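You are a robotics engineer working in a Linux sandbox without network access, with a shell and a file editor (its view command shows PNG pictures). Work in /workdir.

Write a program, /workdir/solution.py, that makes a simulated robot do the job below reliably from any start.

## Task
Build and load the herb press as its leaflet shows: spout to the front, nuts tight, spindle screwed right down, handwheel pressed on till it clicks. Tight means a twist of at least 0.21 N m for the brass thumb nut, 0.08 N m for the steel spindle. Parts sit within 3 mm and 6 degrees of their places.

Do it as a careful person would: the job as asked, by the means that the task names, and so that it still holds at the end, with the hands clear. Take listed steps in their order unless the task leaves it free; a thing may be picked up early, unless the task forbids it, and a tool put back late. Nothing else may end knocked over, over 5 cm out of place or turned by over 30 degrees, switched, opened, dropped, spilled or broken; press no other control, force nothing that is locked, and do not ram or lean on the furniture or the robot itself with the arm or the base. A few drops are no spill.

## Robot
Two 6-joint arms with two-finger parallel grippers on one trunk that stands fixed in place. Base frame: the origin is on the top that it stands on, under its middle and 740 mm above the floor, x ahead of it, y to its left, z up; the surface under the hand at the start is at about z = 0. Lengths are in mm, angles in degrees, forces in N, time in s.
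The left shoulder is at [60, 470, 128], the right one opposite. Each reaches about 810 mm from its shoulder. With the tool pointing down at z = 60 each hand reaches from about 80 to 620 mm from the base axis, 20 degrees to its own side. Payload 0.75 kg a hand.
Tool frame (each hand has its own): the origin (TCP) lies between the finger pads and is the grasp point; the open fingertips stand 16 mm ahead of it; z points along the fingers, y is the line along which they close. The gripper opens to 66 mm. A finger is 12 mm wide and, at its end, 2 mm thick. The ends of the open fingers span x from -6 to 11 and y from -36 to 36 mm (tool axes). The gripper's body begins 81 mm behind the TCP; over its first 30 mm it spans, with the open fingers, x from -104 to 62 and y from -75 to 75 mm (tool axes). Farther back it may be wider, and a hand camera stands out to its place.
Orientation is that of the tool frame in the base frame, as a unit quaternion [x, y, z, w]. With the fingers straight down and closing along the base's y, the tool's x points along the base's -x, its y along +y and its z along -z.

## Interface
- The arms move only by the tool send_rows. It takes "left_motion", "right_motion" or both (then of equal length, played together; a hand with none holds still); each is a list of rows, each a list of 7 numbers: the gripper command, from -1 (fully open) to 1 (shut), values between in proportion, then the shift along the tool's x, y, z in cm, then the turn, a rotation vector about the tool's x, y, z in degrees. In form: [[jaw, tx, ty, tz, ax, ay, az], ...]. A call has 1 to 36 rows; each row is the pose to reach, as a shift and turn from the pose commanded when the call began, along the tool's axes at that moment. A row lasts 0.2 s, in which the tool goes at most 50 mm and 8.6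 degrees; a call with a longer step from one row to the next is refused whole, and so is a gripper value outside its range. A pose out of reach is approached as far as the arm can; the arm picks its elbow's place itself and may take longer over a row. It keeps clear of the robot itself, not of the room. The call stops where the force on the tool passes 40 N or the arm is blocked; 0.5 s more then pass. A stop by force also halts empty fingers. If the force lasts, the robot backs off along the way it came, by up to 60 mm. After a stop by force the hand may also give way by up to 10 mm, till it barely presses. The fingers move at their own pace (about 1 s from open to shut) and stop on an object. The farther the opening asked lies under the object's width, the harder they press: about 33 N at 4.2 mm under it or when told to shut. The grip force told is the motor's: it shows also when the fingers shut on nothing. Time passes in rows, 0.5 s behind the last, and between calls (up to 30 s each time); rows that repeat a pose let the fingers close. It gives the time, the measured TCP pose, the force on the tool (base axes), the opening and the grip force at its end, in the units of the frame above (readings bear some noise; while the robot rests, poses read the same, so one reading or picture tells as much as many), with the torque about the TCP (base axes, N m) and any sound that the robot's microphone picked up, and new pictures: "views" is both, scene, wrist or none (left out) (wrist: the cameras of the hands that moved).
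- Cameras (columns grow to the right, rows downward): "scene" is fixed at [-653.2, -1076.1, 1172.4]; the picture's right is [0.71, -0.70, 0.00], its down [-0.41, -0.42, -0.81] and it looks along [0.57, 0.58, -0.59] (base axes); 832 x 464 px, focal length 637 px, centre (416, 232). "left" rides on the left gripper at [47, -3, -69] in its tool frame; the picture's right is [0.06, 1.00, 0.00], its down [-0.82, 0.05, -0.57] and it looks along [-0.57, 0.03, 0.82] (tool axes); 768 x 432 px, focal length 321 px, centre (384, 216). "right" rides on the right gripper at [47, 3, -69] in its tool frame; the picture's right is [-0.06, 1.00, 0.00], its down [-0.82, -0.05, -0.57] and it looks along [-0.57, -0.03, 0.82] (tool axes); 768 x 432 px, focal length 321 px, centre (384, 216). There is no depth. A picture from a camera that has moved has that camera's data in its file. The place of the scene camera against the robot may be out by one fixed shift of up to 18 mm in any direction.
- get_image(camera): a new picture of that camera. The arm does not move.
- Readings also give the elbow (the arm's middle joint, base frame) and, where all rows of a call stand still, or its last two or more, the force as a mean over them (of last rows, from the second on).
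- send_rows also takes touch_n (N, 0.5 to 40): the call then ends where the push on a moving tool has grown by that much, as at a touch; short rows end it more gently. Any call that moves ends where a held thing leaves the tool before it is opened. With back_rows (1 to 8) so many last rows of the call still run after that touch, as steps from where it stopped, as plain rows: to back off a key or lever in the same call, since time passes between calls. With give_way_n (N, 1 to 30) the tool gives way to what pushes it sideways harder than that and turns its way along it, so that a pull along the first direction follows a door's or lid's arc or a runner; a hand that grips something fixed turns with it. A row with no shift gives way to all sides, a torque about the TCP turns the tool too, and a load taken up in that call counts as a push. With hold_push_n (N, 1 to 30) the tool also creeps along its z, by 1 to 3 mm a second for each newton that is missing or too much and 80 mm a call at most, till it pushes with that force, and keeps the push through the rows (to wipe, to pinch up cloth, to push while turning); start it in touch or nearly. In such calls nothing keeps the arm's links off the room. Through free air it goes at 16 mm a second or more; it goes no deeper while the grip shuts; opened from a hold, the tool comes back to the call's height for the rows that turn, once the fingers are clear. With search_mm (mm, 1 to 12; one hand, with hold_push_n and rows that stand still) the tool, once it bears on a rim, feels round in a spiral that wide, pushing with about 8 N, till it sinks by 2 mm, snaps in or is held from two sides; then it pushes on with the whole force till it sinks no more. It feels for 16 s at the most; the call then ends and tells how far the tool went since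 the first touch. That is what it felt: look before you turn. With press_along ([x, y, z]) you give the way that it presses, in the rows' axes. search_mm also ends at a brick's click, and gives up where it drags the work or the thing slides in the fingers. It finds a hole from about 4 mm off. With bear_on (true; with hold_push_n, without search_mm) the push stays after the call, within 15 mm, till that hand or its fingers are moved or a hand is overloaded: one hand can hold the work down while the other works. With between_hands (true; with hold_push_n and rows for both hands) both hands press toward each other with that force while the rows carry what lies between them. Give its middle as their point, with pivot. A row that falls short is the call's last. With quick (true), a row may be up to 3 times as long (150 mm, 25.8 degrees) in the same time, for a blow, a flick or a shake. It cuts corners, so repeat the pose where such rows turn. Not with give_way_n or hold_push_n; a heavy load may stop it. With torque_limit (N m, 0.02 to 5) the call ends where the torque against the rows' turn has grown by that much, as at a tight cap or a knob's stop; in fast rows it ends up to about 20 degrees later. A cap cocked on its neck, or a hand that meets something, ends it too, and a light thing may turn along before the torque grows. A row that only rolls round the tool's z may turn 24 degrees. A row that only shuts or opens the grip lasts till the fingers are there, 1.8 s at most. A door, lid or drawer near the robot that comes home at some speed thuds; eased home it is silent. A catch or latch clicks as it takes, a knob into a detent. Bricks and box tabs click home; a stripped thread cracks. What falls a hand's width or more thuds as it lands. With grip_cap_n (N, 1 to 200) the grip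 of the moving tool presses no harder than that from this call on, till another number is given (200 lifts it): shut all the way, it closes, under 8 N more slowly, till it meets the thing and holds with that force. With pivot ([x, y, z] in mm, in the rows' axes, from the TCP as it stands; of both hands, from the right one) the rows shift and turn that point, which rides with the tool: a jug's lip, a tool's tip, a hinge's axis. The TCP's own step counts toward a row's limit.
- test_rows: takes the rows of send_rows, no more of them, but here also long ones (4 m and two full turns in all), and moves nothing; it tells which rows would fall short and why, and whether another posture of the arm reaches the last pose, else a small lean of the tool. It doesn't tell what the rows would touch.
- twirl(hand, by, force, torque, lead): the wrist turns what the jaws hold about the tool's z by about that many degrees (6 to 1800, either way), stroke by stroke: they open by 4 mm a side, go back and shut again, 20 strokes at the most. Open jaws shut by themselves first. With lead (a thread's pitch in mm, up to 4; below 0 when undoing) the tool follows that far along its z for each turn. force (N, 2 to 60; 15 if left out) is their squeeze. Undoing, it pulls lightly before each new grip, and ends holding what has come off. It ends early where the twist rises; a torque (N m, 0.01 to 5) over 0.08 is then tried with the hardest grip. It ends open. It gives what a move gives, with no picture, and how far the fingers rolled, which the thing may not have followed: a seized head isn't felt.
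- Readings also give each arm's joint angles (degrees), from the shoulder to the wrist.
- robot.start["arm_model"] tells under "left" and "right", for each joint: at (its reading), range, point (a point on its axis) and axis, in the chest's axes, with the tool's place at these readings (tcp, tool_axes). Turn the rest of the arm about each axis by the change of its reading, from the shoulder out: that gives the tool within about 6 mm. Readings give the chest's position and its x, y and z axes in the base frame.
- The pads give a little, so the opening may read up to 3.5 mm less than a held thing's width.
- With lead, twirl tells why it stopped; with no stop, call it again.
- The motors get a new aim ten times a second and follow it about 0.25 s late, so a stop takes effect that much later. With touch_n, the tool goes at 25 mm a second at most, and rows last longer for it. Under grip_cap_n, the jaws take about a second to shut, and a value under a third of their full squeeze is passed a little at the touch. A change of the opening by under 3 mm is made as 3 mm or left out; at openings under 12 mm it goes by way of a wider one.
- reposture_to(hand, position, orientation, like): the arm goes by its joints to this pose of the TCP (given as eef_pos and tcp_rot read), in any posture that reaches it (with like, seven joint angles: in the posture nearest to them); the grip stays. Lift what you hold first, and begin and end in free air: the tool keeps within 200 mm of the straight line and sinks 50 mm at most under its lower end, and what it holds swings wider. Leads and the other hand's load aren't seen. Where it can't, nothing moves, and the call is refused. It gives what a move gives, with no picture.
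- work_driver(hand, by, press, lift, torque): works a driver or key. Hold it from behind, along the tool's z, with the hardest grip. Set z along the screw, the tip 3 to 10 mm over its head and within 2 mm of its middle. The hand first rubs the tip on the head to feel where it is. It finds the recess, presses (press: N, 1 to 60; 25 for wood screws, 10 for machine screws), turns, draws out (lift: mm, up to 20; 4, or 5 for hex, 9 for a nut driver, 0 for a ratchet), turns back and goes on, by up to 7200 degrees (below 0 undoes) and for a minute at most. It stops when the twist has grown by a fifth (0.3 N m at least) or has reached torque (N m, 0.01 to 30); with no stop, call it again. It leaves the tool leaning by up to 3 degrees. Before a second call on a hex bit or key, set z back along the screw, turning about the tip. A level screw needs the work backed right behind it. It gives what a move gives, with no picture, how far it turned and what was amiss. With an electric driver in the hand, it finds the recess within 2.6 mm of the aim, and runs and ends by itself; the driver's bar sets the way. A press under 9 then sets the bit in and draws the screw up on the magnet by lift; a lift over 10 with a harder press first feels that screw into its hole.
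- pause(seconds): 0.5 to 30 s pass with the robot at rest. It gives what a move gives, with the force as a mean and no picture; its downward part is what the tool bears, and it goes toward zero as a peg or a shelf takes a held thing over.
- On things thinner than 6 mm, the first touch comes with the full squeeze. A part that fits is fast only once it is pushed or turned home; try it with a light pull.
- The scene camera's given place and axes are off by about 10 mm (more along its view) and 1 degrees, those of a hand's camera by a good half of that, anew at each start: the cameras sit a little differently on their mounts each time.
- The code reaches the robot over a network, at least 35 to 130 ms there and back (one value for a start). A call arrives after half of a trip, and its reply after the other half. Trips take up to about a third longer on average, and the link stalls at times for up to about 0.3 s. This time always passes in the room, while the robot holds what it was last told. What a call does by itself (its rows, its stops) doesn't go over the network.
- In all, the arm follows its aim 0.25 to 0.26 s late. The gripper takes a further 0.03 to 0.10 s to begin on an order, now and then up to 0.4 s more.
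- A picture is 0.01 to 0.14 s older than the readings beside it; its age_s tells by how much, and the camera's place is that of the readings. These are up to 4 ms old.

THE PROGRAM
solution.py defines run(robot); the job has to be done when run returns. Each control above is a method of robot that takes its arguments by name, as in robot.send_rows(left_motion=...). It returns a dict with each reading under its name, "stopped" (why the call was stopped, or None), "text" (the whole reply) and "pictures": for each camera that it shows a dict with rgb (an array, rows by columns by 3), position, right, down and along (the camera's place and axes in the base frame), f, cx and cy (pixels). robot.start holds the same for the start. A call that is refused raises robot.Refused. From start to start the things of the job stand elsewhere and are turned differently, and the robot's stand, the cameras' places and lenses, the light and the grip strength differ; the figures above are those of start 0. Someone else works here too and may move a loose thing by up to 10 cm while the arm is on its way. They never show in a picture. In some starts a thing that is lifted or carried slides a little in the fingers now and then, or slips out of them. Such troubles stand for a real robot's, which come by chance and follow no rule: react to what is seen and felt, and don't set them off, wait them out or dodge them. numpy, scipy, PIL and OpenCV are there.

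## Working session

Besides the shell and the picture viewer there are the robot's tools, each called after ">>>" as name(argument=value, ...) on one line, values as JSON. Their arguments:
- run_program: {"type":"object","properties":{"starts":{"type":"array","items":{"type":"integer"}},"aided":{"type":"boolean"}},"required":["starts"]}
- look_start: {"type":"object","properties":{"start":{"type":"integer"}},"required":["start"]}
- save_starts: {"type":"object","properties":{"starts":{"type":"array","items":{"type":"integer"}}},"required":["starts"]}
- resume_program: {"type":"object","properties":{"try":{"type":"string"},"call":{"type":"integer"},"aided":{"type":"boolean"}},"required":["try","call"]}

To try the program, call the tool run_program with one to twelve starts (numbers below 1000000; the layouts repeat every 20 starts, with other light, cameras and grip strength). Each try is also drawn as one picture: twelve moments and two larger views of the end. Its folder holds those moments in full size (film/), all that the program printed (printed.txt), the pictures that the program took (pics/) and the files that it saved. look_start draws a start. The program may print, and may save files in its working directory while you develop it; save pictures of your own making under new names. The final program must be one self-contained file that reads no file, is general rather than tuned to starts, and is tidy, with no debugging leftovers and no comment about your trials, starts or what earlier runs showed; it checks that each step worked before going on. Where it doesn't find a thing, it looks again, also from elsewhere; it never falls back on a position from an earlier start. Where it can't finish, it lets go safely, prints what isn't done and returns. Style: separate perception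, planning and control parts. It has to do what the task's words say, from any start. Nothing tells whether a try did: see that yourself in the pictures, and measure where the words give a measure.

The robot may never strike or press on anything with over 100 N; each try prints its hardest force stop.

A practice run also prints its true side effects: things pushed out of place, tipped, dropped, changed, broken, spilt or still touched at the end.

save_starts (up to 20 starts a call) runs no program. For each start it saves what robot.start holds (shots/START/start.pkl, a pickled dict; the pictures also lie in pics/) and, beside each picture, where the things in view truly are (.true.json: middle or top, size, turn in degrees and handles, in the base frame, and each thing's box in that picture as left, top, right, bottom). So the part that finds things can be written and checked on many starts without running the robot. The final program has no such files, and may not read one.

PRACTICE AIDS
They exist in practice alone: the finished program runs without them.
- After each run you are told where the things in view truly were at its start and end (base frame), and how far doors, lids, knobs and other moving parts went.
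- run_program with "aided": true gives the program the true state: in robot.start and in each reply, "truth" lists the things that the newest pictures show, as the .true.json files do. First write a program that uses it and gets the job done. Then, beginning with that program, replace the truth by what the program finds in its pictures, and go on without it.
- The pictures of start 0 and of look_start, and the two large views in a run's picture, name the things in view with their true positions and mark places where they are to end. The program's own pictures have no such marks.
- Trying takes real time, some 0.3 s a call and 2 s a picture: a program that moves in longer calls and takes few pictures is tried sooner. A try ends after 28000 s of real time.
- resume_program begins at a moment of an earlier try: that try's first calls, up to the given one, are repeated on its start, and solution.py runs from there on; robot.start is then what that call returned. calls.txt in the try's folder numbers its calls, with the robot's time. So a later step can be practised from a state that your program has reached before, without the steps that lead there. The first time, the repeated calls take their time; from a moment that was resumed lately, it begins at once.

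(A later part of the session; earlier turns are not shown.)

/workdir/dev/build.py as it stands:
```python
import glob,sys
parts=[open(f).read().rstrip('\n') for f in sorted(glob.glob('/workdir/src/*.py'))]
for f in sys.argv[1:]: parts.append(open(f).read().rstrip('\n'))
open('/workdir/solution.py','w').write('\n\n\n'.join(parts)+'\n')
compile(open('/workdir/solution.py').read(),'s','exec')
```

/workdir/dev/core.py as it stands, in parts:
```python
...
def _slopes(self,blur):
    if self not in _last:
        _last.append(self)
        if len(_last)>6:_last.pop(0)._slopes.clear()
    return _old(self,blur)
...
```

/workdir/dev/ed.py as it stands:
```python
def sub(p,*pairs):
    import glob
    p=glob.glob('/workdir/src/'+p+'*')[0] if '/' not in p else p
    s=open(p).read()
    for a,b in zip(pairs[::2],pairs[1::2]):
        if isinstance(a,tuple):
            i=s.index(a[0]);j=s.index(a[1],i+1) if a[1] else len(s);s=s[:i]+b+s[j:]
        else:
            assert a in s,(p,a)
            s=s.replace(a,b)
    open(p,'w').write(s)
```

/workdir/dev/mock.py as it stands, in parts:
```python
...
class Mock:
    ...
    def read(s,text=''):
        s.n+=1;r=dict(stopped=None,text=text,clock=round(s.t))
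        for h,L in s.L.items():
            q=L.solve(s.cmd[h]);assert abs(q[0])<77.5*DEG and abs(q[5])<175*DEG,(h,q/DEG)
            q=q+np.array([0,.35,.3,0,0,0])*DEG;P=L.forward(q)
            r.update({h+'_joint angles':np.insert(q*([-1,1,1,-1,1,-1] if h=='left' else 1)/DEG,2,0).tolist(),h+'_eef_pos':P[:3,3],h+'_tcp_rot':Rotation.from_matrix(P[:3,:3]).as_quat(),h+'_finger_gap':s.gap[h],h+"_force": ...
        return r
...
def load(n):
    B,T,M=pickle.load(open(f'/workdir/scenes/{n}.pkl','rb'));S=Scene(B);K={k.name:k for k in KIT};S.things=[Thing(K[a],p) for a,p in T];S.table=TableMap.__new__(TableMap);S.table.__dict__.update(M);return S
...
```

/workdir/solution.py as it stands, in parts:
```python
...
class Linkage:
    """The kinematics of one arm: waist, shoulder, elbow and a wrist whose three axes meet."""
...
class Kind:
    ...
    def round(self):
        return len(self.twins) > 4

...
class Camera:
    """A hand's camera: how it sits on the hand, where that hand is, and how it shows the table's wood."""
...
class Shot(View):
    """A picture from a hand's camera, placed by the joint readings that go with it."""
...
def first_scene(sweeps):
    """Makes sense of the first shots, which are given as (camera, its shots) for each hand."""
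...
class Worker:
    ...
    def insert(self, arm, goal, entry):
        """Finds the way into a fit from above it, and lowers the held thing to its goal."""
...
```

```bash
cd /workdir && cat src/c4_scene.py; grep -n "first_scene" -r src
```

```text
# ======================================================================================
# Perception: keeping track of the scene
# ======================================================================================

class Trouble(Exception):
    """A step did not work."""


class Lost(Trouble):
    """A thing is not where it was believed to be."""

    def __init__(self, thing, why):
        super().__init__(f"the {thing.kind.name} {why}")
        thing.lost = True
        thing.misses.append(thing.middle)


class Scene:
    """All that is known of the table: the base, the parts and the rest."""

    def __init__(self, base):
        self.base = base
        self.things, self.fitted = [], []
        self.table = None

    def bodies(self, without=None):
        return base_bodies(self.base) + [thing.body for thing in self.things if thing is not without and not thing.lost]

    def blockers(self, shot, point, without=None):
        """The known bodies that are near enough to the line of sight to hide what is around a point."""
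        line = np.linspace(shot.eye, point, 12)
        return [body for body in self.bodies(without) if body.distance(line).min() < 130]

    def loose(self, kind):
        return [thing for thing in self.things if thing.kind is kind and thing not in self.fitted]

    def under(self, body):
        """The loose things that lie where a body is to be, or close below it."""
        points = np.vstack([body.cloud - drop * UP for drop in (0, 8, 16)])
        return [thing for thing in self.things
                if thing not in self.fitted and not thing.lost and thing.body.distance(points).min() < 5]

    def in_press(self, kind):
        return [thing for thing in self.fitted if thing.kind is kind][-1]

    def sight(self, shot):
        """Lets a hand take its bearings from the base, if its shot shows enough of it."""
        around = [thing.body for thing in self.things
                  if not thing.lost and np.linalg.norm(thing.middle - self.base[:3, 3]) < 330]
        return sight_base(shot, self.base, around)

    def locate(self, shot, thing, shift, turn, least_score=0.0):
        """Fits a thing that may be off by so many mm and degrees; gives its pose, or None if it isn't there."""
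        blockers = self.blockers(shot, thing.middle, thing)
        cov = spread(shift, np.multiply(turn, 1 if thing.kind.tilt_shows else (0.2, 0.2, 1))) + shot.doubt(thing.middle)
        fit = fit_bodies(shot, [thing.body], thing.middle, cov, blockers, width=6, size_doubt=0.01)
        seen = Thing(thing.kind, fit.motion @ thing.pose)
        colour = face_likeness(shot, seen, blockers)
        enough = 0.33 if colour is None else np.interp(colour, (0, 0.35), (0.37, 0.24))
        return seen.pose if fit.score > max(enough, least_score) and fit.count > 25 else None

    def shows_inside(self, shot, thing):
        """Whether a shot shows the cylinder in its place, and this thing's colour uppermost in it."""
        points = Tube(16, thing.kind.face, thing.kind.face + 0.1).surface(3) + thing.pose[:3, 3]
        points = points[shot.sees(points, self.blockers(shot, thing.middle, thing))]
        if len(points) < 25 or self.locate(shot, self.in_press(CYLINDER), 1.2, 0.5, 0.33) is None:
            return False
        tones = shot.tones(points)
        hues = {kind: likeness(tones, (*tone[:2], (-9, 9))).mean()
                for kind, tone in ((SIEVE, YELLOW), (BAG, DIM_BROWN), (DIVIDER, WHITE))}
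        return hues[thing.kind] >= max(*hues.values(), 0.2)


class Hold:
    """A thing in a hand; grip is its pose in the tool frame."""

    FIRM, SLID = spread((0.8, 0.3, 0.7), (0.5, 1.2, 1.5)), spread((3, 0.4, 4), (0.7, 5, 2))

    def __init__(self, thing, grasp, tool):
        self.thing, self.grasp, self.origin = thing, grasp, thing.pose
        planned = inverse(grasp.pose)
        pinch = carry(planned, grasp.pinch)
        actual = inverse(tool) @ thing.pose
        twist = np.r_[carry(actual, grasp.pinch) - pinch, twist_between(planned, actual)[3:]]
        self.grip = motion(twist * [1, 0, 1, 0, 1, 0], pinch) @ planned

    @property
    def foot(self):
        """The middle of the thing's underside, in the tool frame."""
        return self.grip[:3, 3]

    def tool_for(self, pose):
        return pose @ inverse(self.grip)

    def _fits(self, shot):
        """The fits of the thing to a shot, if it sits as expected and if it has slid."""
        pose = shot.tool @ self.grip
        axes = linalg.block_diag(shot.tool[:3, :3], shot.tool[:3, :3] * (1 if self.thing.kind.tilt_shows else 0.05))
        pinch = carry(pose, self.grasp.pinch)
        spin = 2 * DEG * np.r_[np.cross(pose[:3, 2], pinch - pose[:3, 3]), pose[:3, 2]] * (not self.thing.kind.round)
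        return [fit_bodies(shot, [Body(self.thing.kind.shape, pose)], pinch,
                           axes @ cov @ axes.T + np.outer(spin, spin), width=width, size_doubt=0.006)
                for cov, width in ((self.FIRM, 2.5), (self.SLID, 9))]

    def measure(self, shot):
        """Sees how the thing sits between the fingers; tells whether it could be made out."""
        firm, slid = self._fits(shot)
        fit = slid if slid.score > firm.score + 0.08 else firm
        if fit.score > 0.25:
            self.grip = inverse(shot.tool) @ fit.motion @ shot.tool @ self.grip
        self.thing.pose = shot.tool @ self.grip
        return fit.score > 0.25

    def seems_to_have_slid(self, shot):
        firm, slid = self._fits(shot)
        return slid.score > 1.35 * firm.score


def first_scene(sweeps):
    """Makes sense of the first shots, which are given as (camera, its shots) for each hand."""
    roughs = []
    for camera, shots in sweeps:
        camera.learn_mount(shots[:5])
        for shot in shots:
            shot.update()
        learn_wood(camera, shots)
        roughs.append(blue_plate(shots))
    found = [pose for pose in roughs if pose is not None]
    if not found:
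        raise Trouble("the base of the press was not found")
    base = displaced(found[0], twist_between(found[0], found[-1]) / 2)
    for (camera, shots), rough in zip(sweeps, roughs):
        if not calibrate(camera, shots, base if rough is None else rough, base):
            raise Trouble(f"the {camera.side} hand can't make out the base of the press")
    shift = -np.mean([camera.calibration.values[10:13] for camera, _ in sweeps], axis=0) * [1, 1, 0]
    scene, every = Scene(shifted(base, shift)), []
    for camera, shots in sweeps:
        camera.calibration.move_world(shift)
        every += shots
    for shot in every:
        shot.update()
    for kind, count in Counter(KIT).items():
        scene.things += find_laid_out(every, kind, count, scene.bodies())
    scene.table = TableMap(every, scene.bodies())
    return scene
src/f_skills.py:71:        self.scene = first_scene([(arm.camera, shots[arm]) for arm in self.arms])
src/c4_scene.py:119:def first_scene(sweeps):
```

```bash
cd /workdir && cat src/f_skills.py | sed -n 1,140p; cat runs/057_start34004/printed.txt; cat runs/057_start34004/pics/006_left.json | head -50; cat dev/core.py
```

```text
# ======================================================================================
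# Control: picking, inserting, screwing and pressing
# ======================================================================================

class Worker:
    """The two arms and what they can do. One works while the other waits at its side."""

    SURVEY = ((130, 230, 270, 0, -6, 0), (240, 240, 280, 0, 0, 0), (340, 260, 280, 0, 5, 0),
              (420, 240, 290, 0, 20, 0), (340, 90, 290, -10, 25, 0), (290, 60, 260, -30, 0, 0),
              (170, 70, 260, -20, 0, 0), (340, 130, 250, -60, 0, -60), (330, 100, 240, -60, 0, 70))
    REST = (270, 450, 270, 0, 0, 0)
    SEARCH_SPOTS = tuple(itertools.product((30, 250, 470), (-400, -140, 140, 400), [0]))
    FAR_VIEWS = ((260, 30, 0), (260, 30, 50), (260, 30, -50), (330, 40, 0), (300, 20, None))
    NEAR_VIEWS = ((170, 30, 45), (170, 30, -45), (180, 30, 0), (190, 30, 100), (190, 30, -100), (220, 40, None))
    CHECK_VIEWS = ((190, 12, None), (200, 30, 60), (200, 30, -60))
    INSPECTION_RISE, ABOVE_BEAM, STROKE = 55.0, BEAM_TOP + 7.2, 160 * DEG
    NEAR_MISSES = ((0, 0), (0, 0), (-1, 0), (1, 0), (0, 1), (0, -1), (-1.4, 1.4), (1.4, -1.4), (1.4, 1.4), (-1.4, -1.4))

    def __init__(self, robot):
        self.arms = [Arm(robot, side) for side in ("left", "right")]
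        self.scene = self.planner = self.hold = None
        self.busy = None

    # ---- getting about

    @staticmethod
    def station(arm, x, y, z, yaw, pitch, roll):
        """A pose of the left tool, mirrored for the right."""
        side = np.sign(arm.linkage.shoulder[1])
        axes = rot_z(side * yaw * DEG) @ rot_y(-pitch * DEG) @ FINGERS_DOWN @ rot_z(side * roll * DEG)
        return frame((x, side * y, z), axes)

    def travel(self, arm, tool):
        if self.busy not in (None, arm):
            self.rest(self.busy)
        self.busy = arm
        if not arm.swing(self.planner.route(arm, tool, self.hold), 0.5 if self.hold else 0.9):
            self.check_hold(arm)
            raise Trouble(f"the {arm.side} arm did not get to where it was sent")

    def rest(self, arm):
        self.travel(arm, self.station(arm, *self.REST))
        self.busy = None

    def set_gap(self, arm, gap):
        """Opens or shuts empty fingers, after rising to where they have room for it."""
        if abs(gap - arm.gap) > 1:
            obstacles = Obstacles(self.scene)
            rise = next(rise for rise in itertools.count(0, 20) if obstacles.room(shifted(arm.pose, rise * UP)) > 6)
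            if rise:
                self.travel(arm, shifted(arm.pose, rise * UP))
            arm.set_gap(gap)

    def look(self, arm):
        shot = arm.look()
        self.scene.sight(shot)
        return shot

    # ---- finding things

    def survey(self):
        """Looks over the table with both hands, and finds the base and the parts."""
        shots = {}
        self.arms[1].swing([self.arms[1].calibration.joints(self.station(self.arms[1], *self.REST))])
        for arm in self.arms:
            shots[arm] = []
            for station in self.SURVEY:
                arm.swing([arm.calibration.joints(self.station(arm, *station))])
                shots[arm].append(arm.look())
            arm.swing([arm.calibration.joints(self.station(arm, *self.REST))])
        self.scene = first_scene([(arm.camera, shots[arm]) for arm in self.arms])
        self.planner = Planner(self.scene, self.arms)
        for thing in self.scene.things:
            if thing.lost:
                with contextlib.suppress(Trouble):
                    self.search(thing)
                self.scene.table = TableMap(sum(shots.values(), []), self.scene.bodies())

    def nearest_arms(self, point):
        return sorted(self.arms, key=lambda arm: np.linalg.norm(point - arm.linkage.shoulder) - 90 * (arm is self.busy))

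    def view(self, arm, point, distance, slant, heading=None):
        """A shot of a point; None if the hand can't get to such a view of it."""
        tool = self.planner.viewpoint(arm, point, distance, slant * DEG, heading)
        if tool is None:
            return None
        try:
            self.travel(arm, tool)
        except Trouble:
            return None
        return self.look(arm)

    def views(self, point, choices, count=2):
        """So many shots of a point, from the first of these views that a hand can get to."""
        shots = (self.view(arm, point, *choice) for arm in self.nearest_arms(point) for choice in choices)
        return list(itertools.islice(filter(None, shots), count))

    def search(self, thing):
        """Looks for a thing around where it was last, then all over the table, and closely at what seems to be it."""
        known, table = self.scene.bodies(thing) + ROBOT_BODIES, self.scene.table
        best, likeliest, shots = 0.0, thing.pose, []
        spot = thing.middle * [1, 1, 0]
        for arm in self.arms:
            self.set_gap(arm, FULL_GAP)
        for centre in [spot, *sorted(np.array(self.SEARCH_SPOTS), key=lambda other: np.linalg.norm(other - spot))]:
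            shots += self.views(centre, self.FAR_VIEWS)
            for _ in range(2):
                score, thing.pose = find_stray(shots, thing, known, table, centre, 170)
                if score < 0.26:
                    break
                thing.lost = False
                shots += self.views(thing.middle, self.NEAR_VIEWS)
                score, thing.pose = find_stray(shots, thing, known, table, thing.middle, 45 + thing.kind.span)
                if score > 0.35:
                    return
                thing.lost = True
                if score > best:
                    best, likeliest = score, thing.pose
        thing.pose, thing.lost = likeliest, best < 0.26
        if thing.lost:
            raise Trouble(f"the {thing.kind.name} was not found")

    def check_place(self, thing, place):
        """Makes sure, from more sides if need be, that a thing sits at a place."""
        arm, kind, seen = self.busy, thing.kind, None
        wanted = Thing(kind, place)
        thing.pose, thing.lost = place, False
        others = (self.view(arm, wanted.top, *view) for view in self.CHECK_VIEWS)
        for shot in filter(None, itertools.chain([] if kind is PAN else [self.look(arm)], others)):
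            if kind in (BAG, DIVIDER):
                if self.scene.shows_inside(shot, thing):
                    return
                continue
            pose = self.scene.locate(shot, thing, (1.8, 1.8, 1.8), (1, 1, 1 if kind.round else 3), 0.37)
            if pose is not None:
                seen = Thing(kind, pose)
                turn = np.linalg.norm(twist_between(place, pose)[3:] * [1, 1, not kind.round])
                if np.linalg.norm(seen.top - wanted.top) < 3 and turn < 3.5 * DEG:
                    thing.pose = pose
                    return
{"position": [90.7, 225.9, 340.3], "right": [-0.055, 0.9985, -0.001], "down": [0.8724, 0.0486, 0.4863], "along": [0.4856, 0.0259, -0.8737], "f": 320.6, "cx": 384.0, "cy": 216.0, "age_s": 0.121}import pickle,sys,glob,json
for f in sorted(glob.glob('/workdir/src/*.py')): exec(compile(open(f).read(),f,'exec'))
from plot import *
np.set_printoptions(precision=2,suppress=True,linewidth=200)
def campose(p):
    R=Rotation.from_matrix(np.array([p['right'],p['down'],p['along']]).T).as_matrix()
    return frame(p['position'],R)
def toolpose(r,h): return frame(r[h+'_eef_pos'],Rotation.from_quat(r[h+'_tcp_rot']).as_matrix())
def draw(view,bodies,blockers=(),z=2,crop=None,text=''):
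    im=cv2.resize(view.rgb[:,:,::-1].clip(0,255).astype('u1'),None,fx=z,fy=z,interpolation=cv2.INTER_CUBIC)
    e=outline(view,bodies,blockers)
    for p,t in zip(e.pixels,e.tints): cv2.circle(im,tuple((((p+.5)*z-.5)*8).astype(int)),6,(0,255,0) if t.any() else (255,0,255),-1,cv2.LINE_AA,3)
    if crop is not None:
        if np.isscalar(crop):
            c=e.pixels.mean(0) if len(e) else np.array([384,216]); x=int(np.clip(c[0]-crop/2,0,768-crop));y=int(np.clip(c[1]-crop/2,0,432-crop));crop=(x,y,x+crop,y+crop)
        im=im[int(crop[1]*z):int(crop[1]*z)+int((crop[3]-crop[1])*z),int(crop[0]*z):int(crop[0]*z)+int((crop[2]-crop[0])*z)].copy()
    cv2.putText(im,text,(4,14),0,.5,(0,0,255),1,cv2.LINE_AA)
    return im
def calibrate_shape(build,par,free,groups,iters=4,sig=None,verbose=True):
    """groups: list of dict(views=[(view,arg)], pose=4x4 (world motion), pivot, cov). build(par,arg)->[Body]"""
    for it in range(iters):
        n=len(free);H=np.diag([1/(sig or {}).get(k,5.)**2 for k in free]);g=np.zeros(n);keep=[];rs=[]
        wid=[2.5,1.6,1.1,.8][min(it,3)]
        for G in groups:
            A=[];B=[];Y=[];W=[]
            for view,arg in G['views']:
                mk=lambda p:[b.moved(G['pose']) for b in build(p,arg)]
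                bodies=mk(par);e=outline(view,bodies)
                if len(e)<8: continue
                off,st=edge_candidates(view,e,np.ceil(2.5*wid+1),.8)
                sh=st**2*np.exp(-.5*(off/wid)**2);w=sh.sum(1)/(sh.sum(1)+.12);aim=(sh*off).sum(1)/(sh.sum(1)+1e-9)
                def pts(bs): return np.vstack([carry(b.pose,b.shape.edges(carry(inverse(b.pose),view.eye))[0]) for b in bs])
                cols=[]
                for k in free:
                    if k in('f','k1'):
                        d=e.pixels-view.centre
                        cols.append((d*e.normals).sum(1)*(.01 if k=='f' else .01*(d**2).sum(1)/view.focal**2)); continue
                    for eps in(1e-3,-1e-3):
                        P=pts(mk({**par,k:par[k]+eps}))
                        if len(P)==e.total: break
                    cols.append(((view.project(P[e.index])[0]-e.pixels)*e.normals).sum(1)/eps if len(P)==e.total else np.zeros(len(e)))
                A.append(np.einsum('ni,nij->nj',e.normals,pixel_jacobian(view,e.points,G['pivot'])));B.append(np.array(cols).T);Y.append(aim);W.append(w)
            if not A: keep.append(None);continue
            A,B,Y,W=map(np.concatenate,(A,B,Y,W));rs.append(np.sqrt((W*Y**2).sum()/W.sum()))
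            Pi=np.linalg.inv(G['cov']);x=np.r_[carry(G['pose'],G['pivot'])-G['pivot'],rot_log(G['pose'][:3,:3])]
            Haa=(A.T*W)@A+Pi;Hab=(A.T*W)@B;ga=(A.T*W)@Y-Pi@x
            H+=(B.T*W)@B-Hab.T@np.linalg.solve(Haa,Hab);g+=(B.T*W)@Y-Hab.T@np.linalg.solve(Haa,ga);keep.append((Haa,Hab,ga))
        d=np.linalg.solve(H,g);ex={}
        for k,v in zip(free,d):
            if k in('f','k1'): ex[k]=round(v,3)
            else: par[k]+=v
        for G,K in zip(groups,keep):
            if K is not None: G['pose']=motion(np.linalg.solve(K[0],K[2]-K[1]@d),G['pivot'])@G['pose']
    sd=np.sqrt(np.diag(np.linalg.inv(H)))
    if verbose: print('rms',np.round(np.mean(rs),2),ex,' '.join(f'{k}={par[k]:.2f}({s:.2f})' for k,s in zip(free,sd) if k in par))
    return par

_old=View.slopes;_last=[]
def _slopes(self,blur):
    if self not in _last:
        _last.append(self)
        if len(_last)>6:_last.pop(0)._slopes.clear()
    return _old(self,blur)
View.slopes=_slopes
```

```bash
cd /workdir && cat src/c2_calibration.py src/c3_finding.py
```

```text
# ======================================================================================
# Perception: where a hand truly is
# ======================================================================================

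class Calibration:
    """Learns from sightings of the press where a tool truly is at given joint readings.

    Its parameters are the joints' offsets, the sag of four joints under the hand's weight,
    a shift of the whole arm and a displacement of the tool. What they leave unexplained is
    kept as a local correction that fades with the change of posture and with age.
    """

    PRIOR = np.r_[np.array([1.2, 1.0, 1.0, 2.8, 2.0, 2.8]) * DEG, np.full(4, 0.5 * DEG),
                  12, 12, 1.0, 0.35, 0.35, 0.6, 0.15 * DEG, 0.15 * DEG]
    LOCAL_JOINTS = np.array([0.04, 0.06, 0.06, 0.1, 0.1, 0.1]) * DEG
    LOCAL_REACH, MEMORY = 0.3, 36

    def __init__(self, linkage):
        self.linkage = linkage
        self.values = np.zeros(len(self.PRIOR))
        self.sightings = []
        self._weights, self._inverse, self._slopes, self._local = np.zeros(0), np.zeros((0, 0)), [], []

    def _levers(self, q):
        pose, points, axes = self.linkage.chain(q)
        torques = np.cross(UP, pose[:3, 3] - 100 * pose[:3, 2] - points[1:5])
        return (torques * axes[1:5]).sum(axis=1) / 300

    def _offsets(self, q):
        return self.values[:6] + np.r_[0, self.values[6:10] * self._levers(q), 0]

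    def _tool(self):
        return frame(self.values[13:16], rot_exp([*self.values[16:18], 0]))

    def _modelled(self, q):
        return shifted(self.linkage.forward(q + self._offsets(q)) @ self._tool(), self.values[10:13])

    def _slope(self, q):
        """The tool's twist for a change of each parameter."""
        joints, axes = self.linkage.jacobian(q), self.linkage.forward(q)[:3, :3]
        tool = np.block([[axes, np.zeros((3, 2))], [np.zeros((3, 3)), axes[:, :2]]])
        return np.hstack([joints, joints[:, 1:5] * self._levers(q), np.eye(6)[:, :3], tool])

    def _local_root(self, q):
        return np.hstack([self.linkage.jacobian(q) * self.LOCAL_JOINTS, 0.25 * np.eye(6)[:, :3]])

    def _local_link(self, q, age):
        """The covariance of the local correction at q with that at each sighting."""
        postures = np.array([sighting[0] for sighting in self.sightings])
        ages = np.arange(len(postures))[::-1]
        near = np.exp(-0.5 * ((postures - q) ** 2).sum(axis=1) / self.LOCAL_REACH ** 2 - np.abs(ages - age) / 12)
        return (self._local_root(q) @ np.vstack(self._local).T) * np.repeat(near, 6)

    def _correction(self, q):
        return self._local_link(q, 0) @ self._weights if self.sightings else np.zeros(6)

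    def pose(self, q):
        return displaced(self._modelled(q), self._correction(q))

    def rough_joints(self, pose):
        """The joint readings for a true pose, to within a few millimetres."""
        return self.linkage.solve(shifted(pose, -self.values[10:13])) - self.values[:6]

    def slack(self, pose):
        """What an arm has to spare at a pose: the least of degrees in a joint and of mm in reach."""
        q, linkage = self.rough_joints(pose), self.linkage
        reach = np.linalg.norm(linkage.wrist(pose) - self.values[10:13] - linkage.shoulder)
        joints = np.minimum(q - linkage.LOW, linkage.HIGH - q) / DEG * [3, 1, 1, 1, 1, 1] - 5
        return min(joints.min(), linkage.REACH - reach)

    def reachable(self, pose, point=(0, 0, 0)):
        """The pose, leant if need be about a point that rides with the tool."""
        pose = shifted(pose, -self.values[10:13])
        return shifted(self.linkage.leant(pose, carry(pose, point)), self.values[10:13])

    def posture(self, pose):
        """The joint readings that bring the tool nearest to a pose."""
        return np.clip(self.joints(self.reachable(pose)), self.linkage.LOW, self.linkage.HIGH)

    def joints(self, pose):
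        """The joint readings at which the tool truly has this pose."""
        q = self.rough_joints(pose)
        for _ in range(2):
            plain = shifted(displaced(pose, -self._correction(q)), -self.values[10:13]) @ inverse(self._tool())
            q = self.linkage.solve(plain) - self._offsets(q)
        return q

    def doubt(self, q):
        """The covariance of the tool's pose at these readings."""
        slope, root = self._slope(q) * self.PRIOR, self._local_root(q)
        cov = slope @ slope.T + root @ root.T
        if self.sightings:
            link = slope @ self._slopes.T + self._local_link(q, 0)
            cov = cov - link @ self._inverse @ link.T
        return cov + spread(0.3, 0.08)

    def add(self, q, pose, information):
        """Takes in a sighting: the tool's true pose at readings q, and how well it was seen."""
        noise = np.linalg.inv(0.1 * information + np.linalg.inv(spread(100, 30))) + spread(0.12, 0.05)
        self.sightings.append((q, pose, noise))
        if len(self.sightings) > self.MEMORY:
            del self.sightings[self.MEMORY // 3]
        self._solve()

    def _solve(self):
        postures, poses, noises = zip(*self.sightings)
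        self._slopes = np.vstack([self._slope(q) * self.PRIOR for q in postures])
        self._local = [self._local_root(q) for q in postures]
        local = np.vstack([self._local_link(q, len(postures) - 1 - i) for i, q in enumerate(postures)])
        self._inverse = np.linalg.inv(self._slopes @ self._slopes.T + local + linalg.block_diag(*noises))
        for _ in range(3):
            misses = np.concatenate([twist_between(self._modelled(q), pose) for q, pose in zip(postures, poses)])
            self._weights = self._inverse @ (misses + self._slopes @ (self.values / self.PRIOR))
            self.values = self.PRIOR * (self._slopes.T @ self._weights)

    def move_world(self, shift):
        """Follows a shift of the frame in which the sightings were given."""
        self.sightings = [(q, shifted(pose, shift), noise) for q, pose, noise in self.sightings]
        if self.sightings:
            self._solve()


class Camera:
    """A hand's camera: how it sits on the hand, where that hand is, and how it shows the table's wood."""

    def __init__(self, side, linkage):
        self.side, self.mount = side, camera_mount(side)
        self.calibration = Calibration(linkage)
        self.wood = np.zeros(3)

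    def learn_mount(self, shots):
        """Finds the camera's place on the hand from where it sees the fingers."""
        nominal, twists = camera_mount(self.side), []
        for shot in shots:
            view = View(shot.picture, nominal)
            fit = fit_bodies(view, [Body(finger_shape(round(shot.gap, 1)))], view.eye, spread(4, 0.4), width=9)
            twists.append((fit.score, twist_between(nominal, inverse(fit.motion) @ nominal)))
        best = max(score for score, _ in twists)
        self.mount = displaced(nominal, np.median([twist for score, twist in twists if score >= 0.9 * best], axis=0))


class Shot(View):
    """A picture from a hand's camera, placed by the joint readings that go with it."""

    def __init__(self, picture, camera, q, gap):
        super().__init__(picture, None)
        self.picture, self.camera, self.q, self.gap = picture, camera, q, gap
        self.update()

    def update(self):
        """Places the shot anew by what the calibration has learnt."""
        self.tool = self.camera.calibration.pose(self.q)
        self.pose = self.tool @ self.camera.mount
        self.blockers = [Body(finger_shape(round(self.gap)), self.tool)]

    def doubt(self, point):
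        """The covariance, about a point, of the scene's pose as this shot places it."""
        lever = np.eye(6)
        lever[:3, 3:] = np.cross(point - self.tool[:3, 3], np.eye(3))
        return lever @ self.camera.calibration.doubt(self.q) @ lever.T

    def tones(self, points):
        """Redness, blueness and brightness at these points, as logarithms against the table's wood."""
        red, green, blue = np.moveaxis(np.log(self.colours(self.project(points)[0]) + 6), -1, 0)
        return np.stack([red - green, blue - green, green], axis=-1) - self.camera.wood
# ======================================================================================
# Perception: finding the press, the parts and the bare table
# ======================================================================================

TABLE_LOW, TABLE_HIGH = np.array([0.0, -600.0]), np.array([760.0, 600.0])


def level_grid(low, high, step, z):
    xs, ys = (np.arange(a, b, step) for a, b in zip(low, high))
    return np.stack(np.broadcast_arrays(xs[:, None], ys[None, :], float(z)), axis=-1)


def likeness(tones, ranges):
    """How well colours match these ranges, from 0 to 1."""
    low, high = np.transpose(ranges)
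    excess = np.maximum(np.maximum(low - tones, tones - high), 0) / [0.045, 0.055, 0.12]
    return np.exp(-0.5 * (excess ** 2).sum(axis=-1))


def edge_field(image):
    """The edges of an image as complex numbers: strength from 0 to 1, at twice their angle."""
    slope = cv2.Sobel(image, -1, 1, 0) + 1j * cv2.Sobel(image, -1, 0, 1)
    doubled = (slope ** 2).reshape(*image.shape[:2], -1).sum(axis=2)
    return doubled / (np.abs(doubled) + 0.35)


def level_maps(shots, points, ranges):
    """Lays the shots onto a level grid; gives their mean likeness to a colour, and their mean edges."""
    colour, edges, count = (np.zeros(points.shape[:2], kind) for kind in (float, complex, float))
    for shot in shots:
        seen = shot.sees(points)
        if seen.any():
            window = ndimage.find_objects(seen.astype(int))[0]
            tones = shot.tones(points[window])
            weight = ndimage.binary_erosion(seen[window]) * 1e5 / ((points[window] - shot.eye) ** 2).sum(axis=2)
            colour[window] += weight * likeness(tones, ranges)
            edges[window] += weight * edge_field(tones * [2, 2, 1])
            count[window] += weight
    return colour / np.maximum(count, 0.3), edges / np.maximum(count, 0.3)


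def correlate(image, kernel):
    return cv2.filter2D(image.astype(np.float32), -1, kernel.astype(np.float32), borderType=cv2.BORDER_CONSTANT)


def learn_wood(camera, shots):
    """Takes the commonest colour on the table's plane as that of its wood."""
    camera.wood = np.zeros(3)
    points = level_grid((100, -400), (500, 400), 10, 0).reshape(-1, 3)
    tones = np.vstack([shot.tones(points[shot.sees(points)]) for shot in shots])
    for _ in range(3):
        camera.wood = np.median(tones, axis=0)
        tones = tones[np.linalg.norm((tones - camera.wood) * [1, 1, 0.3], axis=1) < 0.2]


def blue_plate(shots):
    """The rough pose of the base, from where the shots show most blue; None if there is too little."""
    points = level_grid(TABLE_LOW, TABLE_HIGH, 4, PLATE_TOP)
    blue = level_maps(shots, points, DEEP_BLUE)[0]
    plate, found = np.pad(np.ones((29, 47)), ((14, 14), (5, 5))) / (29 * 47), []
    for yaw in range(-40, 41, 5):
        share = correlate(blue, ndimage.rotate(plate, yaw, reshape=False, order=1))
        cell = np.unravel_index(share.argmax(), share.shape)
        found.append((share[cell] - 0.002 * abs(yaw), frame(points[cell] * [1, 1, 0], rot_z(yaw * DEG))))
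    share, pose = max(found, key=lambda item: item[0])
    return pose if share > 0.45 else None


def base_bodies(pose):
    return [Body(shape, pose) for shape in BASE_SHAPES]


def sight_base(shot, base, blockers=()):
    """Teaches a hand where it is from the base in its picture; tells whether the base was seen."""
    calibration, tcp = shot.camera.calibration, shot.tool[:3, 3]
    width = 9 if len(calibration.sightings) < 3 else 4
    fit = fit_bodies(shot, base_bodies(base), tcp, 2 * shot.doubt(tcp), blockers, width, tries=4)
    if fit.score < (0.42 if fit.count >= 70 else 0.55) or fit.count < 35:
        return False
    calibration.add(shot.q, inverse(fit.motion) @ shot.tool, fit.information)
    shot.update()
    return True


def calibrate(camera, shots, rough, base):
    """Calibrates a hand from its shots of the base, which it has seen at about the rough pose."""
    shots = sorted(shots, key=lambda shot: -len(outline(shot, base_bodies(rough))))
    fits = [fit_bodies(shot, base_bodies(rough), rough[:3, 3], spread(9, 3), width=9, tries=4) for shot in shots[:3]]
    fit, first = max(zip(fits, shots), key=lambda pair: pair[0].score * pair[0].count ** 0.25)
    if fit.score < 0.38:
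        return False
    camera.calibration.add(first.q, base @ inverse(fit.motion @ rough) @ first.tool, np.linalg.inv(spread(0.5, 0.2)))
    for shot in shots:
        shot.update()
        sight_base(shot, base)
    return len(camera.calibration.sightings) > 2


@functools.lru_cache(maxsize=None)
def stencils(kind, tilt, step):
    """For each way that a part may face: its yaw and the kernels that match its patch, surround and rim from above."""
    found, fine = [], 3
    for yaw in np.arange(0, 1 if kind.round and plumb(rot_y(tilt)) else 360, 7.5) * DEG:
        body = Body(kind.shape, frame(rotation=rot_z(yaw) @ rot_y(tilt)))
        half = int(np.abs(body.cloud[:, :2]).max() / step) + 6
        reach = (half + (fine - 1) / (2 * fine)) * step
        cells = level_grid((-reach, -reach), (reach + 0.1, reach + 0.1), step / fine, 0)
        covered = body.crossed(1e5 * UP, cells.reshape(-1, 3) - 1e5 * UP, 2.0).reshape(cells.shape[:2])
        inside = cv2.resize(ndimage.binary_fill_holes(covered) * 1.0, (2 * half + 1,) * 2, interpolation=cv2.INTER_AREA)
        around = ndimage.binary_dilation(inside > 0, iterations=3) & (inside == 0)
        rim = edge_field(0.2 * inside)
        found.append((yaw, inside / inside.sum(), around / around.sum(), rim / np.abs(rim).sum()))
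    return found


def proposals(shots, kind, rest, low, high, count, step=2.5):
    """Poses, resting as given, at which the shots show a patch of the kind's colour and outline."""
    tilt = round(tilt_of(rest), 3)
    points = level_grid(low, high, step, carry(rest, (0, 0, kind.face if tilt < 0.1 else kind.height / 2))[2])
    colour, edges = level_maps(shots, points, kind.tone_at(rest))
    best, yaws = np.zeros((2, *colour.shape))
    for yaw, patch, around, rim in stencils(kind, tilt, step):
        match = np.maximum(correlate(edges.real, rim.real) + correlate(edges.imag, rim.imag), 0)
        score = match * (correlate(colour, patch) + 0.12) * (1 - 0.9 * correlate(colour, around)) ** 2
        best, yaws = np.maximum(score, best), np.where(score > best, yaw, yaws)
    peaks = np.argwhere((best == ndimage.maximum_filter(best, 9)) & (best > max(0.015, 0.3 * best.max())))
    peaks = sorted(map(tuple, peaks), key=lambda cell: -best[cell])[:count]
    return [frame(points[cell] * [1, 1, 0], rot_z(yaws[cell])) @ rest for cell in peaks]


def face_likeness(shot, thing, blockers=()):
    """How well the colour where the thing shows matches its kind; None if too little of it is in view."""
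    cloud, upright = thing.kind.shape.cloud, tilt_of(thing.pose) < 0.3
    points = cloud[cloud[:, 2] > thing.kind.face - 10] if upright else cloud
    points = carry(thing.pose, points * [0.85, 0.85, 1])
    points = points[shot.sees(points, blockers)]
    return likeness(shot.tones(points), thing.kind.tone_at(thing.pose)).mean() if len(points) > 8 else None


def bare_around(shot, thing, blockers):
    """How much of what a shot shows around a thing is wood, as it is around a loose part."""
    outward = (carry(thing.pose, thing.kind.shape.corners) - thing.middle) * [1, 1, 0]
    points = thing.middle * [1, 1, 0] + outward + 14 * unit(outward)
    tones = shot.tones(points[shot.sees(points, [*blockers, thing.body])])
    wooden = np.max([likeness(tones, wood) for wood in (WOOD, SHADED_WOOD, DARK_WOOD)], axis=0)
    return wooden.mean() if len(tones) else 1.0


def best_shots(shots, thing, blockers):
    """The few shots that show most of a thing, best first."""
    shown = [(len(outline(shot, [thing.body], blockers)) / np.linalg.norm(thing.middle - shot.eye) ** 0.5, k)
             for k, shot in enumerate(shots) if shot.within(shot.project(thing.middle)[0], -40)]
    return [shots[k] for size, k in sorted(shown, reverse=True)[:3] if size > 0.5 * max(shown)[0]]


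def confirm(shots, thing, blockers):
    """Fits a proposed thing in the shots that show it best; gives a score and the thing."""
    kind, pose = thing.kind, thing.pose
    plain = kind.round and plumb(pose)
    scores, twists = [], []
    for shot in best_shots(shots, thing, blockers):
        cov = spread((2.5, 2.5, 1.2), (0.3, 0.3, 0.1 if plain else 6)) + shot.doubt(thing.middle)
        fit = fit_bodies(shot, [thing.body], thing.middle, cov, blockers, 4, 2, size_doubt=0.01)
        colour = face_likeness(shot, Thing(kind, fit.motion @ pose), blockers)
        if fit.count > 20 and colour is not None:
            doubts = 0.3 + 1.4 * colour, 0.5 + 0.7 * bare_around(shot, thing, blockers), fit.seen / 0.3
            scores.append(fit.balanced * np.minimum(doubts, 1).prod())
            twists.append(twist_between(pose, fit.motion @ pose))
    if not scores:
        return 0.0, thing
    twist = np.average(twists, axis=0, weights=np.power(scores, 4) + 1e-9) * [1, 1, 0, 0, 0, not plain]
    return np.mean(scores), Thing(kind, displaced(pose, twist))


def triangulate(shots, thing, blockers):
    """Fits a thing that may lie on or against something, at any height and tilt, to one shot after the other."""
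    thing, cov = Thing(thing.kind, thing.pose), spread((5, 5, 8), 9)
    for _ in range(2):
        for shot in best_shots(shots, thing, blockers):
            doubt = shot.doubt(thing.middle)
            fit = fit_bodies(shot, [thing.body], thing.middle, cov + doubt, blockers, 6, size_doubt=0.01)
            noise = np.linalg.inv(0.1 * fit.information + np.linalg.inv(spread(100, 90))) + doubt
            cov = np.linalg.inv(np.linalg.inv(cov) + np.linalg.inv(noise))
            thing.pose = fit.motion @ thing.pose
    if thing.kind.round:
        thing.pose = thing.pose @ frame(rotation=rot_z(np.arctan2(thing.pose[2, 1], thing.pose[2, 0])))
    return thing


def matches(shots, kind, rests, known, count, low, high):
    """Places where a part may rest that leave room for the known bodies, as (score, thing), best first."""
    found = [confirm(shots, Thing(kind, pose), known)
             for rest in rests for pose in proposals(shots, kind, rest, low, high, count)
             if not any(body.distance(carry(pose, [(0, 0, kind.face - 2)]))[0] < 4 for body in known)]
    return sorted(found, key=lambda match: -match[0])


def find_laid_out(shots, kind, count, known):
    """So many parts of a kind that rest as they are laid out for the job; doubtful ones count as lost."""
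    rests, chosen = [frame(kind.level * UP), *kind.tipped * (kind is SPINDLE)], []
    for score, thing in matches(shots, kind, rests, known, count + 4, TABLE_LOW, TABLE_HIGH):
        if all(np.linalg.norm(thing.middle - other.middle) > 1.6 * kind.radius for other in chosen):
            chosen.append(Thing(kind, thing.pose, lost=score < 0.34))
    anywhere = frame((*(TABLE_LOW + TABLE_HIGH) / 2, 0))
    return (chosen + [Thing(kind, anywhere, lost=True) for _ in range(count)])[:count]


def guesses(shots, kind, known, centre, reach):
    """A few different ways in which a part may rest near a point; those that lie come both ways round."""
    found = []
    for _, thing in matches(shots, kind, kind.rests, known, 5, centre[:2] - reach, centre[:2] + reach):
        if len(found) < 7 and not any(np.linalg.norm(thing.middle - other.middle) < 25
                                      and abs(thing.pose[2, 2] - other.pose[2, 2]) < 0.01 for other in found):
            found.append(thing)
            if not plumb(thing.pose) and len(kind.twins) <= 24:
                found.append(Thing(kind, motion(np.r_[0, 0, 0, np.pi * UP], thing.middle) @ thing.pose))
    return found


def find_stray(shots, lost, known, table, centre, reach):
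    """The score and the likeliest pose, however it rests, of a lost thing within reach of a point.

    The place is that of the best match; of the poses at that place, the one that explains most edges wins.
    A match counts for less where the thing was missed before, and on a leaflet, which shows such things too.
    """
    kind, found = lost.kind, [(0.0, lost)]
    siblings = [Thing(kind, body.pose).middle for body in known if body.shape is kind.shape]
    for thing in guesses(shots, kind, known, centre, reach):
        free = triangulate(shots, thing, known)
        shift = free.middle - thing.middle
        shift[2] = max(shift[2], -thing.body.bounds[0][2]) * (abs(shift[2]) > 4)
        for trust, option in ((1.0, Thing(kind, shifted(thing.pose, shift))), (0.92, free)):
            score, option = confirm(shots, option, known)
            trust *= 0.8 ** sum(np.linalg.norm(option.middle - miss) < 12 for miss in lost.misses[:-1])
            trust *= 0.5 if table.leaflet_at(option.middle) else 1
            if option.body.bounds[0][2] > -4 and all(np.linalg.norm(option.middle - other) > 14 for other in siblings):
                found.append((trust * score, option))
    score, best = max(found, key=lambda match: match[0])
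    shots = best_shots(shots, best, known)
    rivals = [((share - 0.2) * sum(len(outline(shot, [thing.body], known)) for shot in shots), thing.pose)
              for share, thing in found if share >= 0.8 * score and np.linalg.norm(thing.middle - best.middle) < 20]
    return score, max(rivals, key=lambda rival: rival[0])[1]


class TableMap:
    """Where the table is bare, and how high whatever else stands on it may be."""

    STEP, CLUTTER_HEIGHT, BLOCK_HEIGHT, LEAFLET_HEIGHT, LEAFLET_SLOPE = 6.0, 85.0, 42.0, 280.0, 1.45

    def __init__(self, shots, known):
        self.points = level_grid(TABLE_LOW, TABLE_HIGH, self.STEP, 0)
        bare, board, seen = np.zeros((3, *self.points.shape[:2]), bool)
        for shot in shots:
            visible = shot.sees(self.points, known)
            for cells, tone, z in ((bare, WOOD, 0), (board, DARK_WOOD, BOARD_TOP)):
                alike = ndimage.uniform_filter(likeness(shot.tones(self.points + z * UP), tone), 2) > 0.5
                cells |= ndimage.binary_opening(alike & visible, np.ones((3, 3)))
            seen |= visible
        beside = cKDTree(np.vstack([body.cloud[:, :2] for body in known])).query(self.points[..., :2])[0]
        board = ndimage.binary_dilation(ndimage.binary_closing(board, iterations=3)) & ~bare
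        labels, _ = ndimage.label(ndimage.binary_closing(bare | (beside < 16)))
        clear = labels == np.bincount(labels[labels > 0]).argmax()
        self.room = ndimage.distance_transform_edt(clear & ~board) * self.STEP
        clutter = ndimage.binary_opening(~clear & seen)
        self.height = np.maximum(self.CLUTTER_HEIGHT * ndimage.binary_opening(clutter & ~board),
                                 board * np.where(beside < 36, BOARD_TOP, self.BLOCK_HEIGHT))
        self.leaflets = self._find_leaflets(clutter, level_maps(shots, self.points, STEEL)[0])
        run = (np.cumsum(self.leaflets, axis=0)[self.leaflets] + 1) * self.STEP
        self.height[self.leaflets] = np.minimum(self.LEAFLET_SLOPE * run, self.LEAFLET_HEIGHT)
        self.cloud = self._outer_points()

    def _find_leaflets(self, clutter, pale):
        """The large, pale patches of clutter: leaflets that lean away from the robot."""
        labels, count = ndimage.label(clutter)
        found = [label for label in range(1, count + 1)
                 if (labels == label).any(axis=1).sum() * self.STEP > 130 and pale[labels == label].mean() > 0.3]
        return ndimage.binary_dilation(np.isin(labels, found))

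    def _outer_points(self):
        height = self.height[::2, ::2]
        lowest = ndimage.minimum_filter(height, 3)
        return np.array([(x, y, z) for (x, y, _), low, high in
                         zip(self.points[::2, ::2][height > 0], lowest[height > 0], height[height > 0])
                         for z in np.arange(high, low - 1e-3, -14)]).reshape(-1, 3)

    def _cell(self, point):
        cell = np.round((point[:2] - TABLE_LOW) / self.STEP).astype(int)
        return tuple(np.clip(cell, 0, np.array(self.room.shape) - 1))

    def room_at(self, point):
        """The distance from a point to the nearest place that isn't plain table."""
        return self.room[self._cell(point)]

    def leaflet_at(self, point):
        return self.leaflets[self._cell(point)] and self.height[self._cell(point)] > 35
```

```bash
cd /workdir && ls runs/*/log.pkl | tail -8; cat > dev/mem.py <<'EOF'
# peak memory and time of first_scene from a logged survey: python3 dev/mem.py solution_file run
import sys,pickle,resource,time,types
m=types.ModuleType('sol');sys.modules['sol']=m;exec(compile(open(sys.argv[1]).read(),'sol','exec'),m.__dict__)
import numpy as np,cv2
P,B=pickle.load(open(f'runs/{sys.argv[2]}/log.pkl','rb'));P=P[:18]
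rss=lambda:resource.getrusage(resource.RUSAGE_SELF).ru_maxrss//1024
print('after import',rss(),'MB')
sweeps=[]
for side,g in(('left',1),('right',-1)):
    cam=m.Camera(side,m.Linkage((60,470*g,128)))
    sweeps.append((cam,[m.Shot(dict(rgb=cv2.imdecode(p['jpg'],1)[:,:,::-1],f=p['f'],cx=384,cy=216),cam,p['q'],p['gap']) for p in P if p['side']==side]))
t=time.process_time();S=m.first_scene(sweeps)
print('peak',rss(),'MB  cpu',round(time.process_time()-t,1),'s')
print('sum',repr(float(sum(np.abs(t.pose).sum() for t in S.things)+np.abs(S.base).sum())),[t.lost for t in S.things].count(True))
EOF
r=$(ls -d runs/*/log.pkl | tail -1 | cut -d/ -f2); echo $r; timeout 300 python3 dev/mem.py solution.py $r
```

```text
runs/048_start14/log.pkl
runs/048_start16/log.pkl
runs/049_start16/log.pkl
runs/049_start17/log.pkl
runs/052_start3004/log.pkl
runs/052_start4016/log.pkl
runs/053_start24/log.pkl
runs/053_start3004/log.pkl
053_start3004
after import 105 MB
peak 479 MB  cpu 37.7 s
sum 8853.052992496174 1
```

```bash
cd /workdir && python3 - <<'EOF'
import sys
sys.path.insert(0,'dev')
from ed import sub
sub('c1_','''        self.blockers = list(blockers)
        self._slopes = {}
''','''        self.blockers = list(blockers)
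''','''    def slopes(self, blur):
        """Colour gradients along x and y, as a share of the brightness nearby."""
        if blur not in self._slopes:
            smooth = cv2.GaussianBlur(self.rgb.astype(np.float32), (0, 0), blur)
            level = cv2.GaussianBlur(smooth.mean(axis=2), (0, 0), 7)[..., None] + 40
            gain = max(blur, 1.0) / (8 * level)
            self._slopes[blur] = (cv2.Sobel(smooth, -1, 1, 0) * gain, cv2.Sobel(smooth, -1, 0, 1) * gain)
        return self._slopes[blur]
''','''    @functools.lru_cache(maxsize=6)
    def slopes(self, blur):
        """Colour gradients along x and y, as a share of the brightness nearby."""
        smooth = cv2.GaussianBlur(self.rgb.astype(np.float32), (0, 0), blur)
        level = cv2.GaussianBlur(smooth.mean(axis=2), (0, 0), 7)[..., None] + 40
        gain = max(blur, 1.0) / (8 * level)
        return cv2.Sobel(smooth, -1, 1, 0) * gain, cv2.Sobel(smooth, -1, 0, 1) * gain
''')
EOF
sed -i '/^_old=View.slopes/,$d' dev/core.py; python3 dev/build.py && python3 dev/lint.py; diff /tmp/solution_v2.py solution.py; timeout 300 python3 dev/mem.py solution.py 053_start3004
```

```text
local __init__ cells
local __init__ cells
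comment 20 # Geometry
comment 287 # Models: the robot
comment 334 # The gripper behind its fingers, in the tool frame: rail, camera, the housing opposite it, and wrist.
comment 338 # The robot's fixed parts: the post between the arms, and the foot of each arm.
comment 397 # Models: the press and its parts (each with its origin at the middle of its underside)
comment 570 # Ranges of redness, blueness and brightness, as logarithms against the table's wood.
comment 674 # Perception: fitting shapes to the edges in a picture
comment 888 # Perception: where a hand truly is
comment 1055 # Perception: finding the press, the parts and the bare table
comment 1352 # Perception: keeping track of the scene
comment 1499 # Planning: which hand takes a part, how, and along which way
comment 1758 # Control: moving a soft arm with friction in its joints
comment 1780     # ---- readings
comment 1814     # ---- the motors' aim
comment 1894     # ---- moves
comment 2013 # Control: picking, inserting, screwing and pressing
comment 2035     # ---- getting about
comment 2070     # ---- finding things
comment 2157     # ---- picking
comment 2216     # ---- placing
comment 2333     # ---- screwing and pressing
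comment 2409 # The job
2517
686d685
<         self._slopes = {}
711a711
>     @functools.lru_cache(maxsize=6)
714,719c714,717
<         if blur not in self._slopes:
<             smooth = cv2.GaussianBlur(self.rgb.astype(np.float32), (0, 0), blur)
<             level = cv2.GaussianBlur(smooth.mean(axis=2), (0, 0), 7)[..., None] + 40
<             gain = max(blur, 1.0) / (8 * level)
<             self._slopes[blur] = (cv2.Sobel(smooth, -1, 1, 0) * gain, cv2.Sobel(smooth, -1, 0, 1) * gain)
<         return self._slopes[blur]
---
>         smooth = cv2.GaussianBlur(self.rgb.astype(np.float32), (0, 0), blur)
>         level = cv2.GaussianBlur(smooth.mean(axis=2), (0, 0), 7)[..., None] + 40
>         gain = max(blur, 1.0) / (8 * level)
>         return cv2.Sobel(smooth, -1, 1, 0) * gain, cv2.Sobel(smooth, -1, 0, 1) * gain
after import 105 MB
peak 258 MB  cpu 36.9 s
sum 8853.052992496174 1
```

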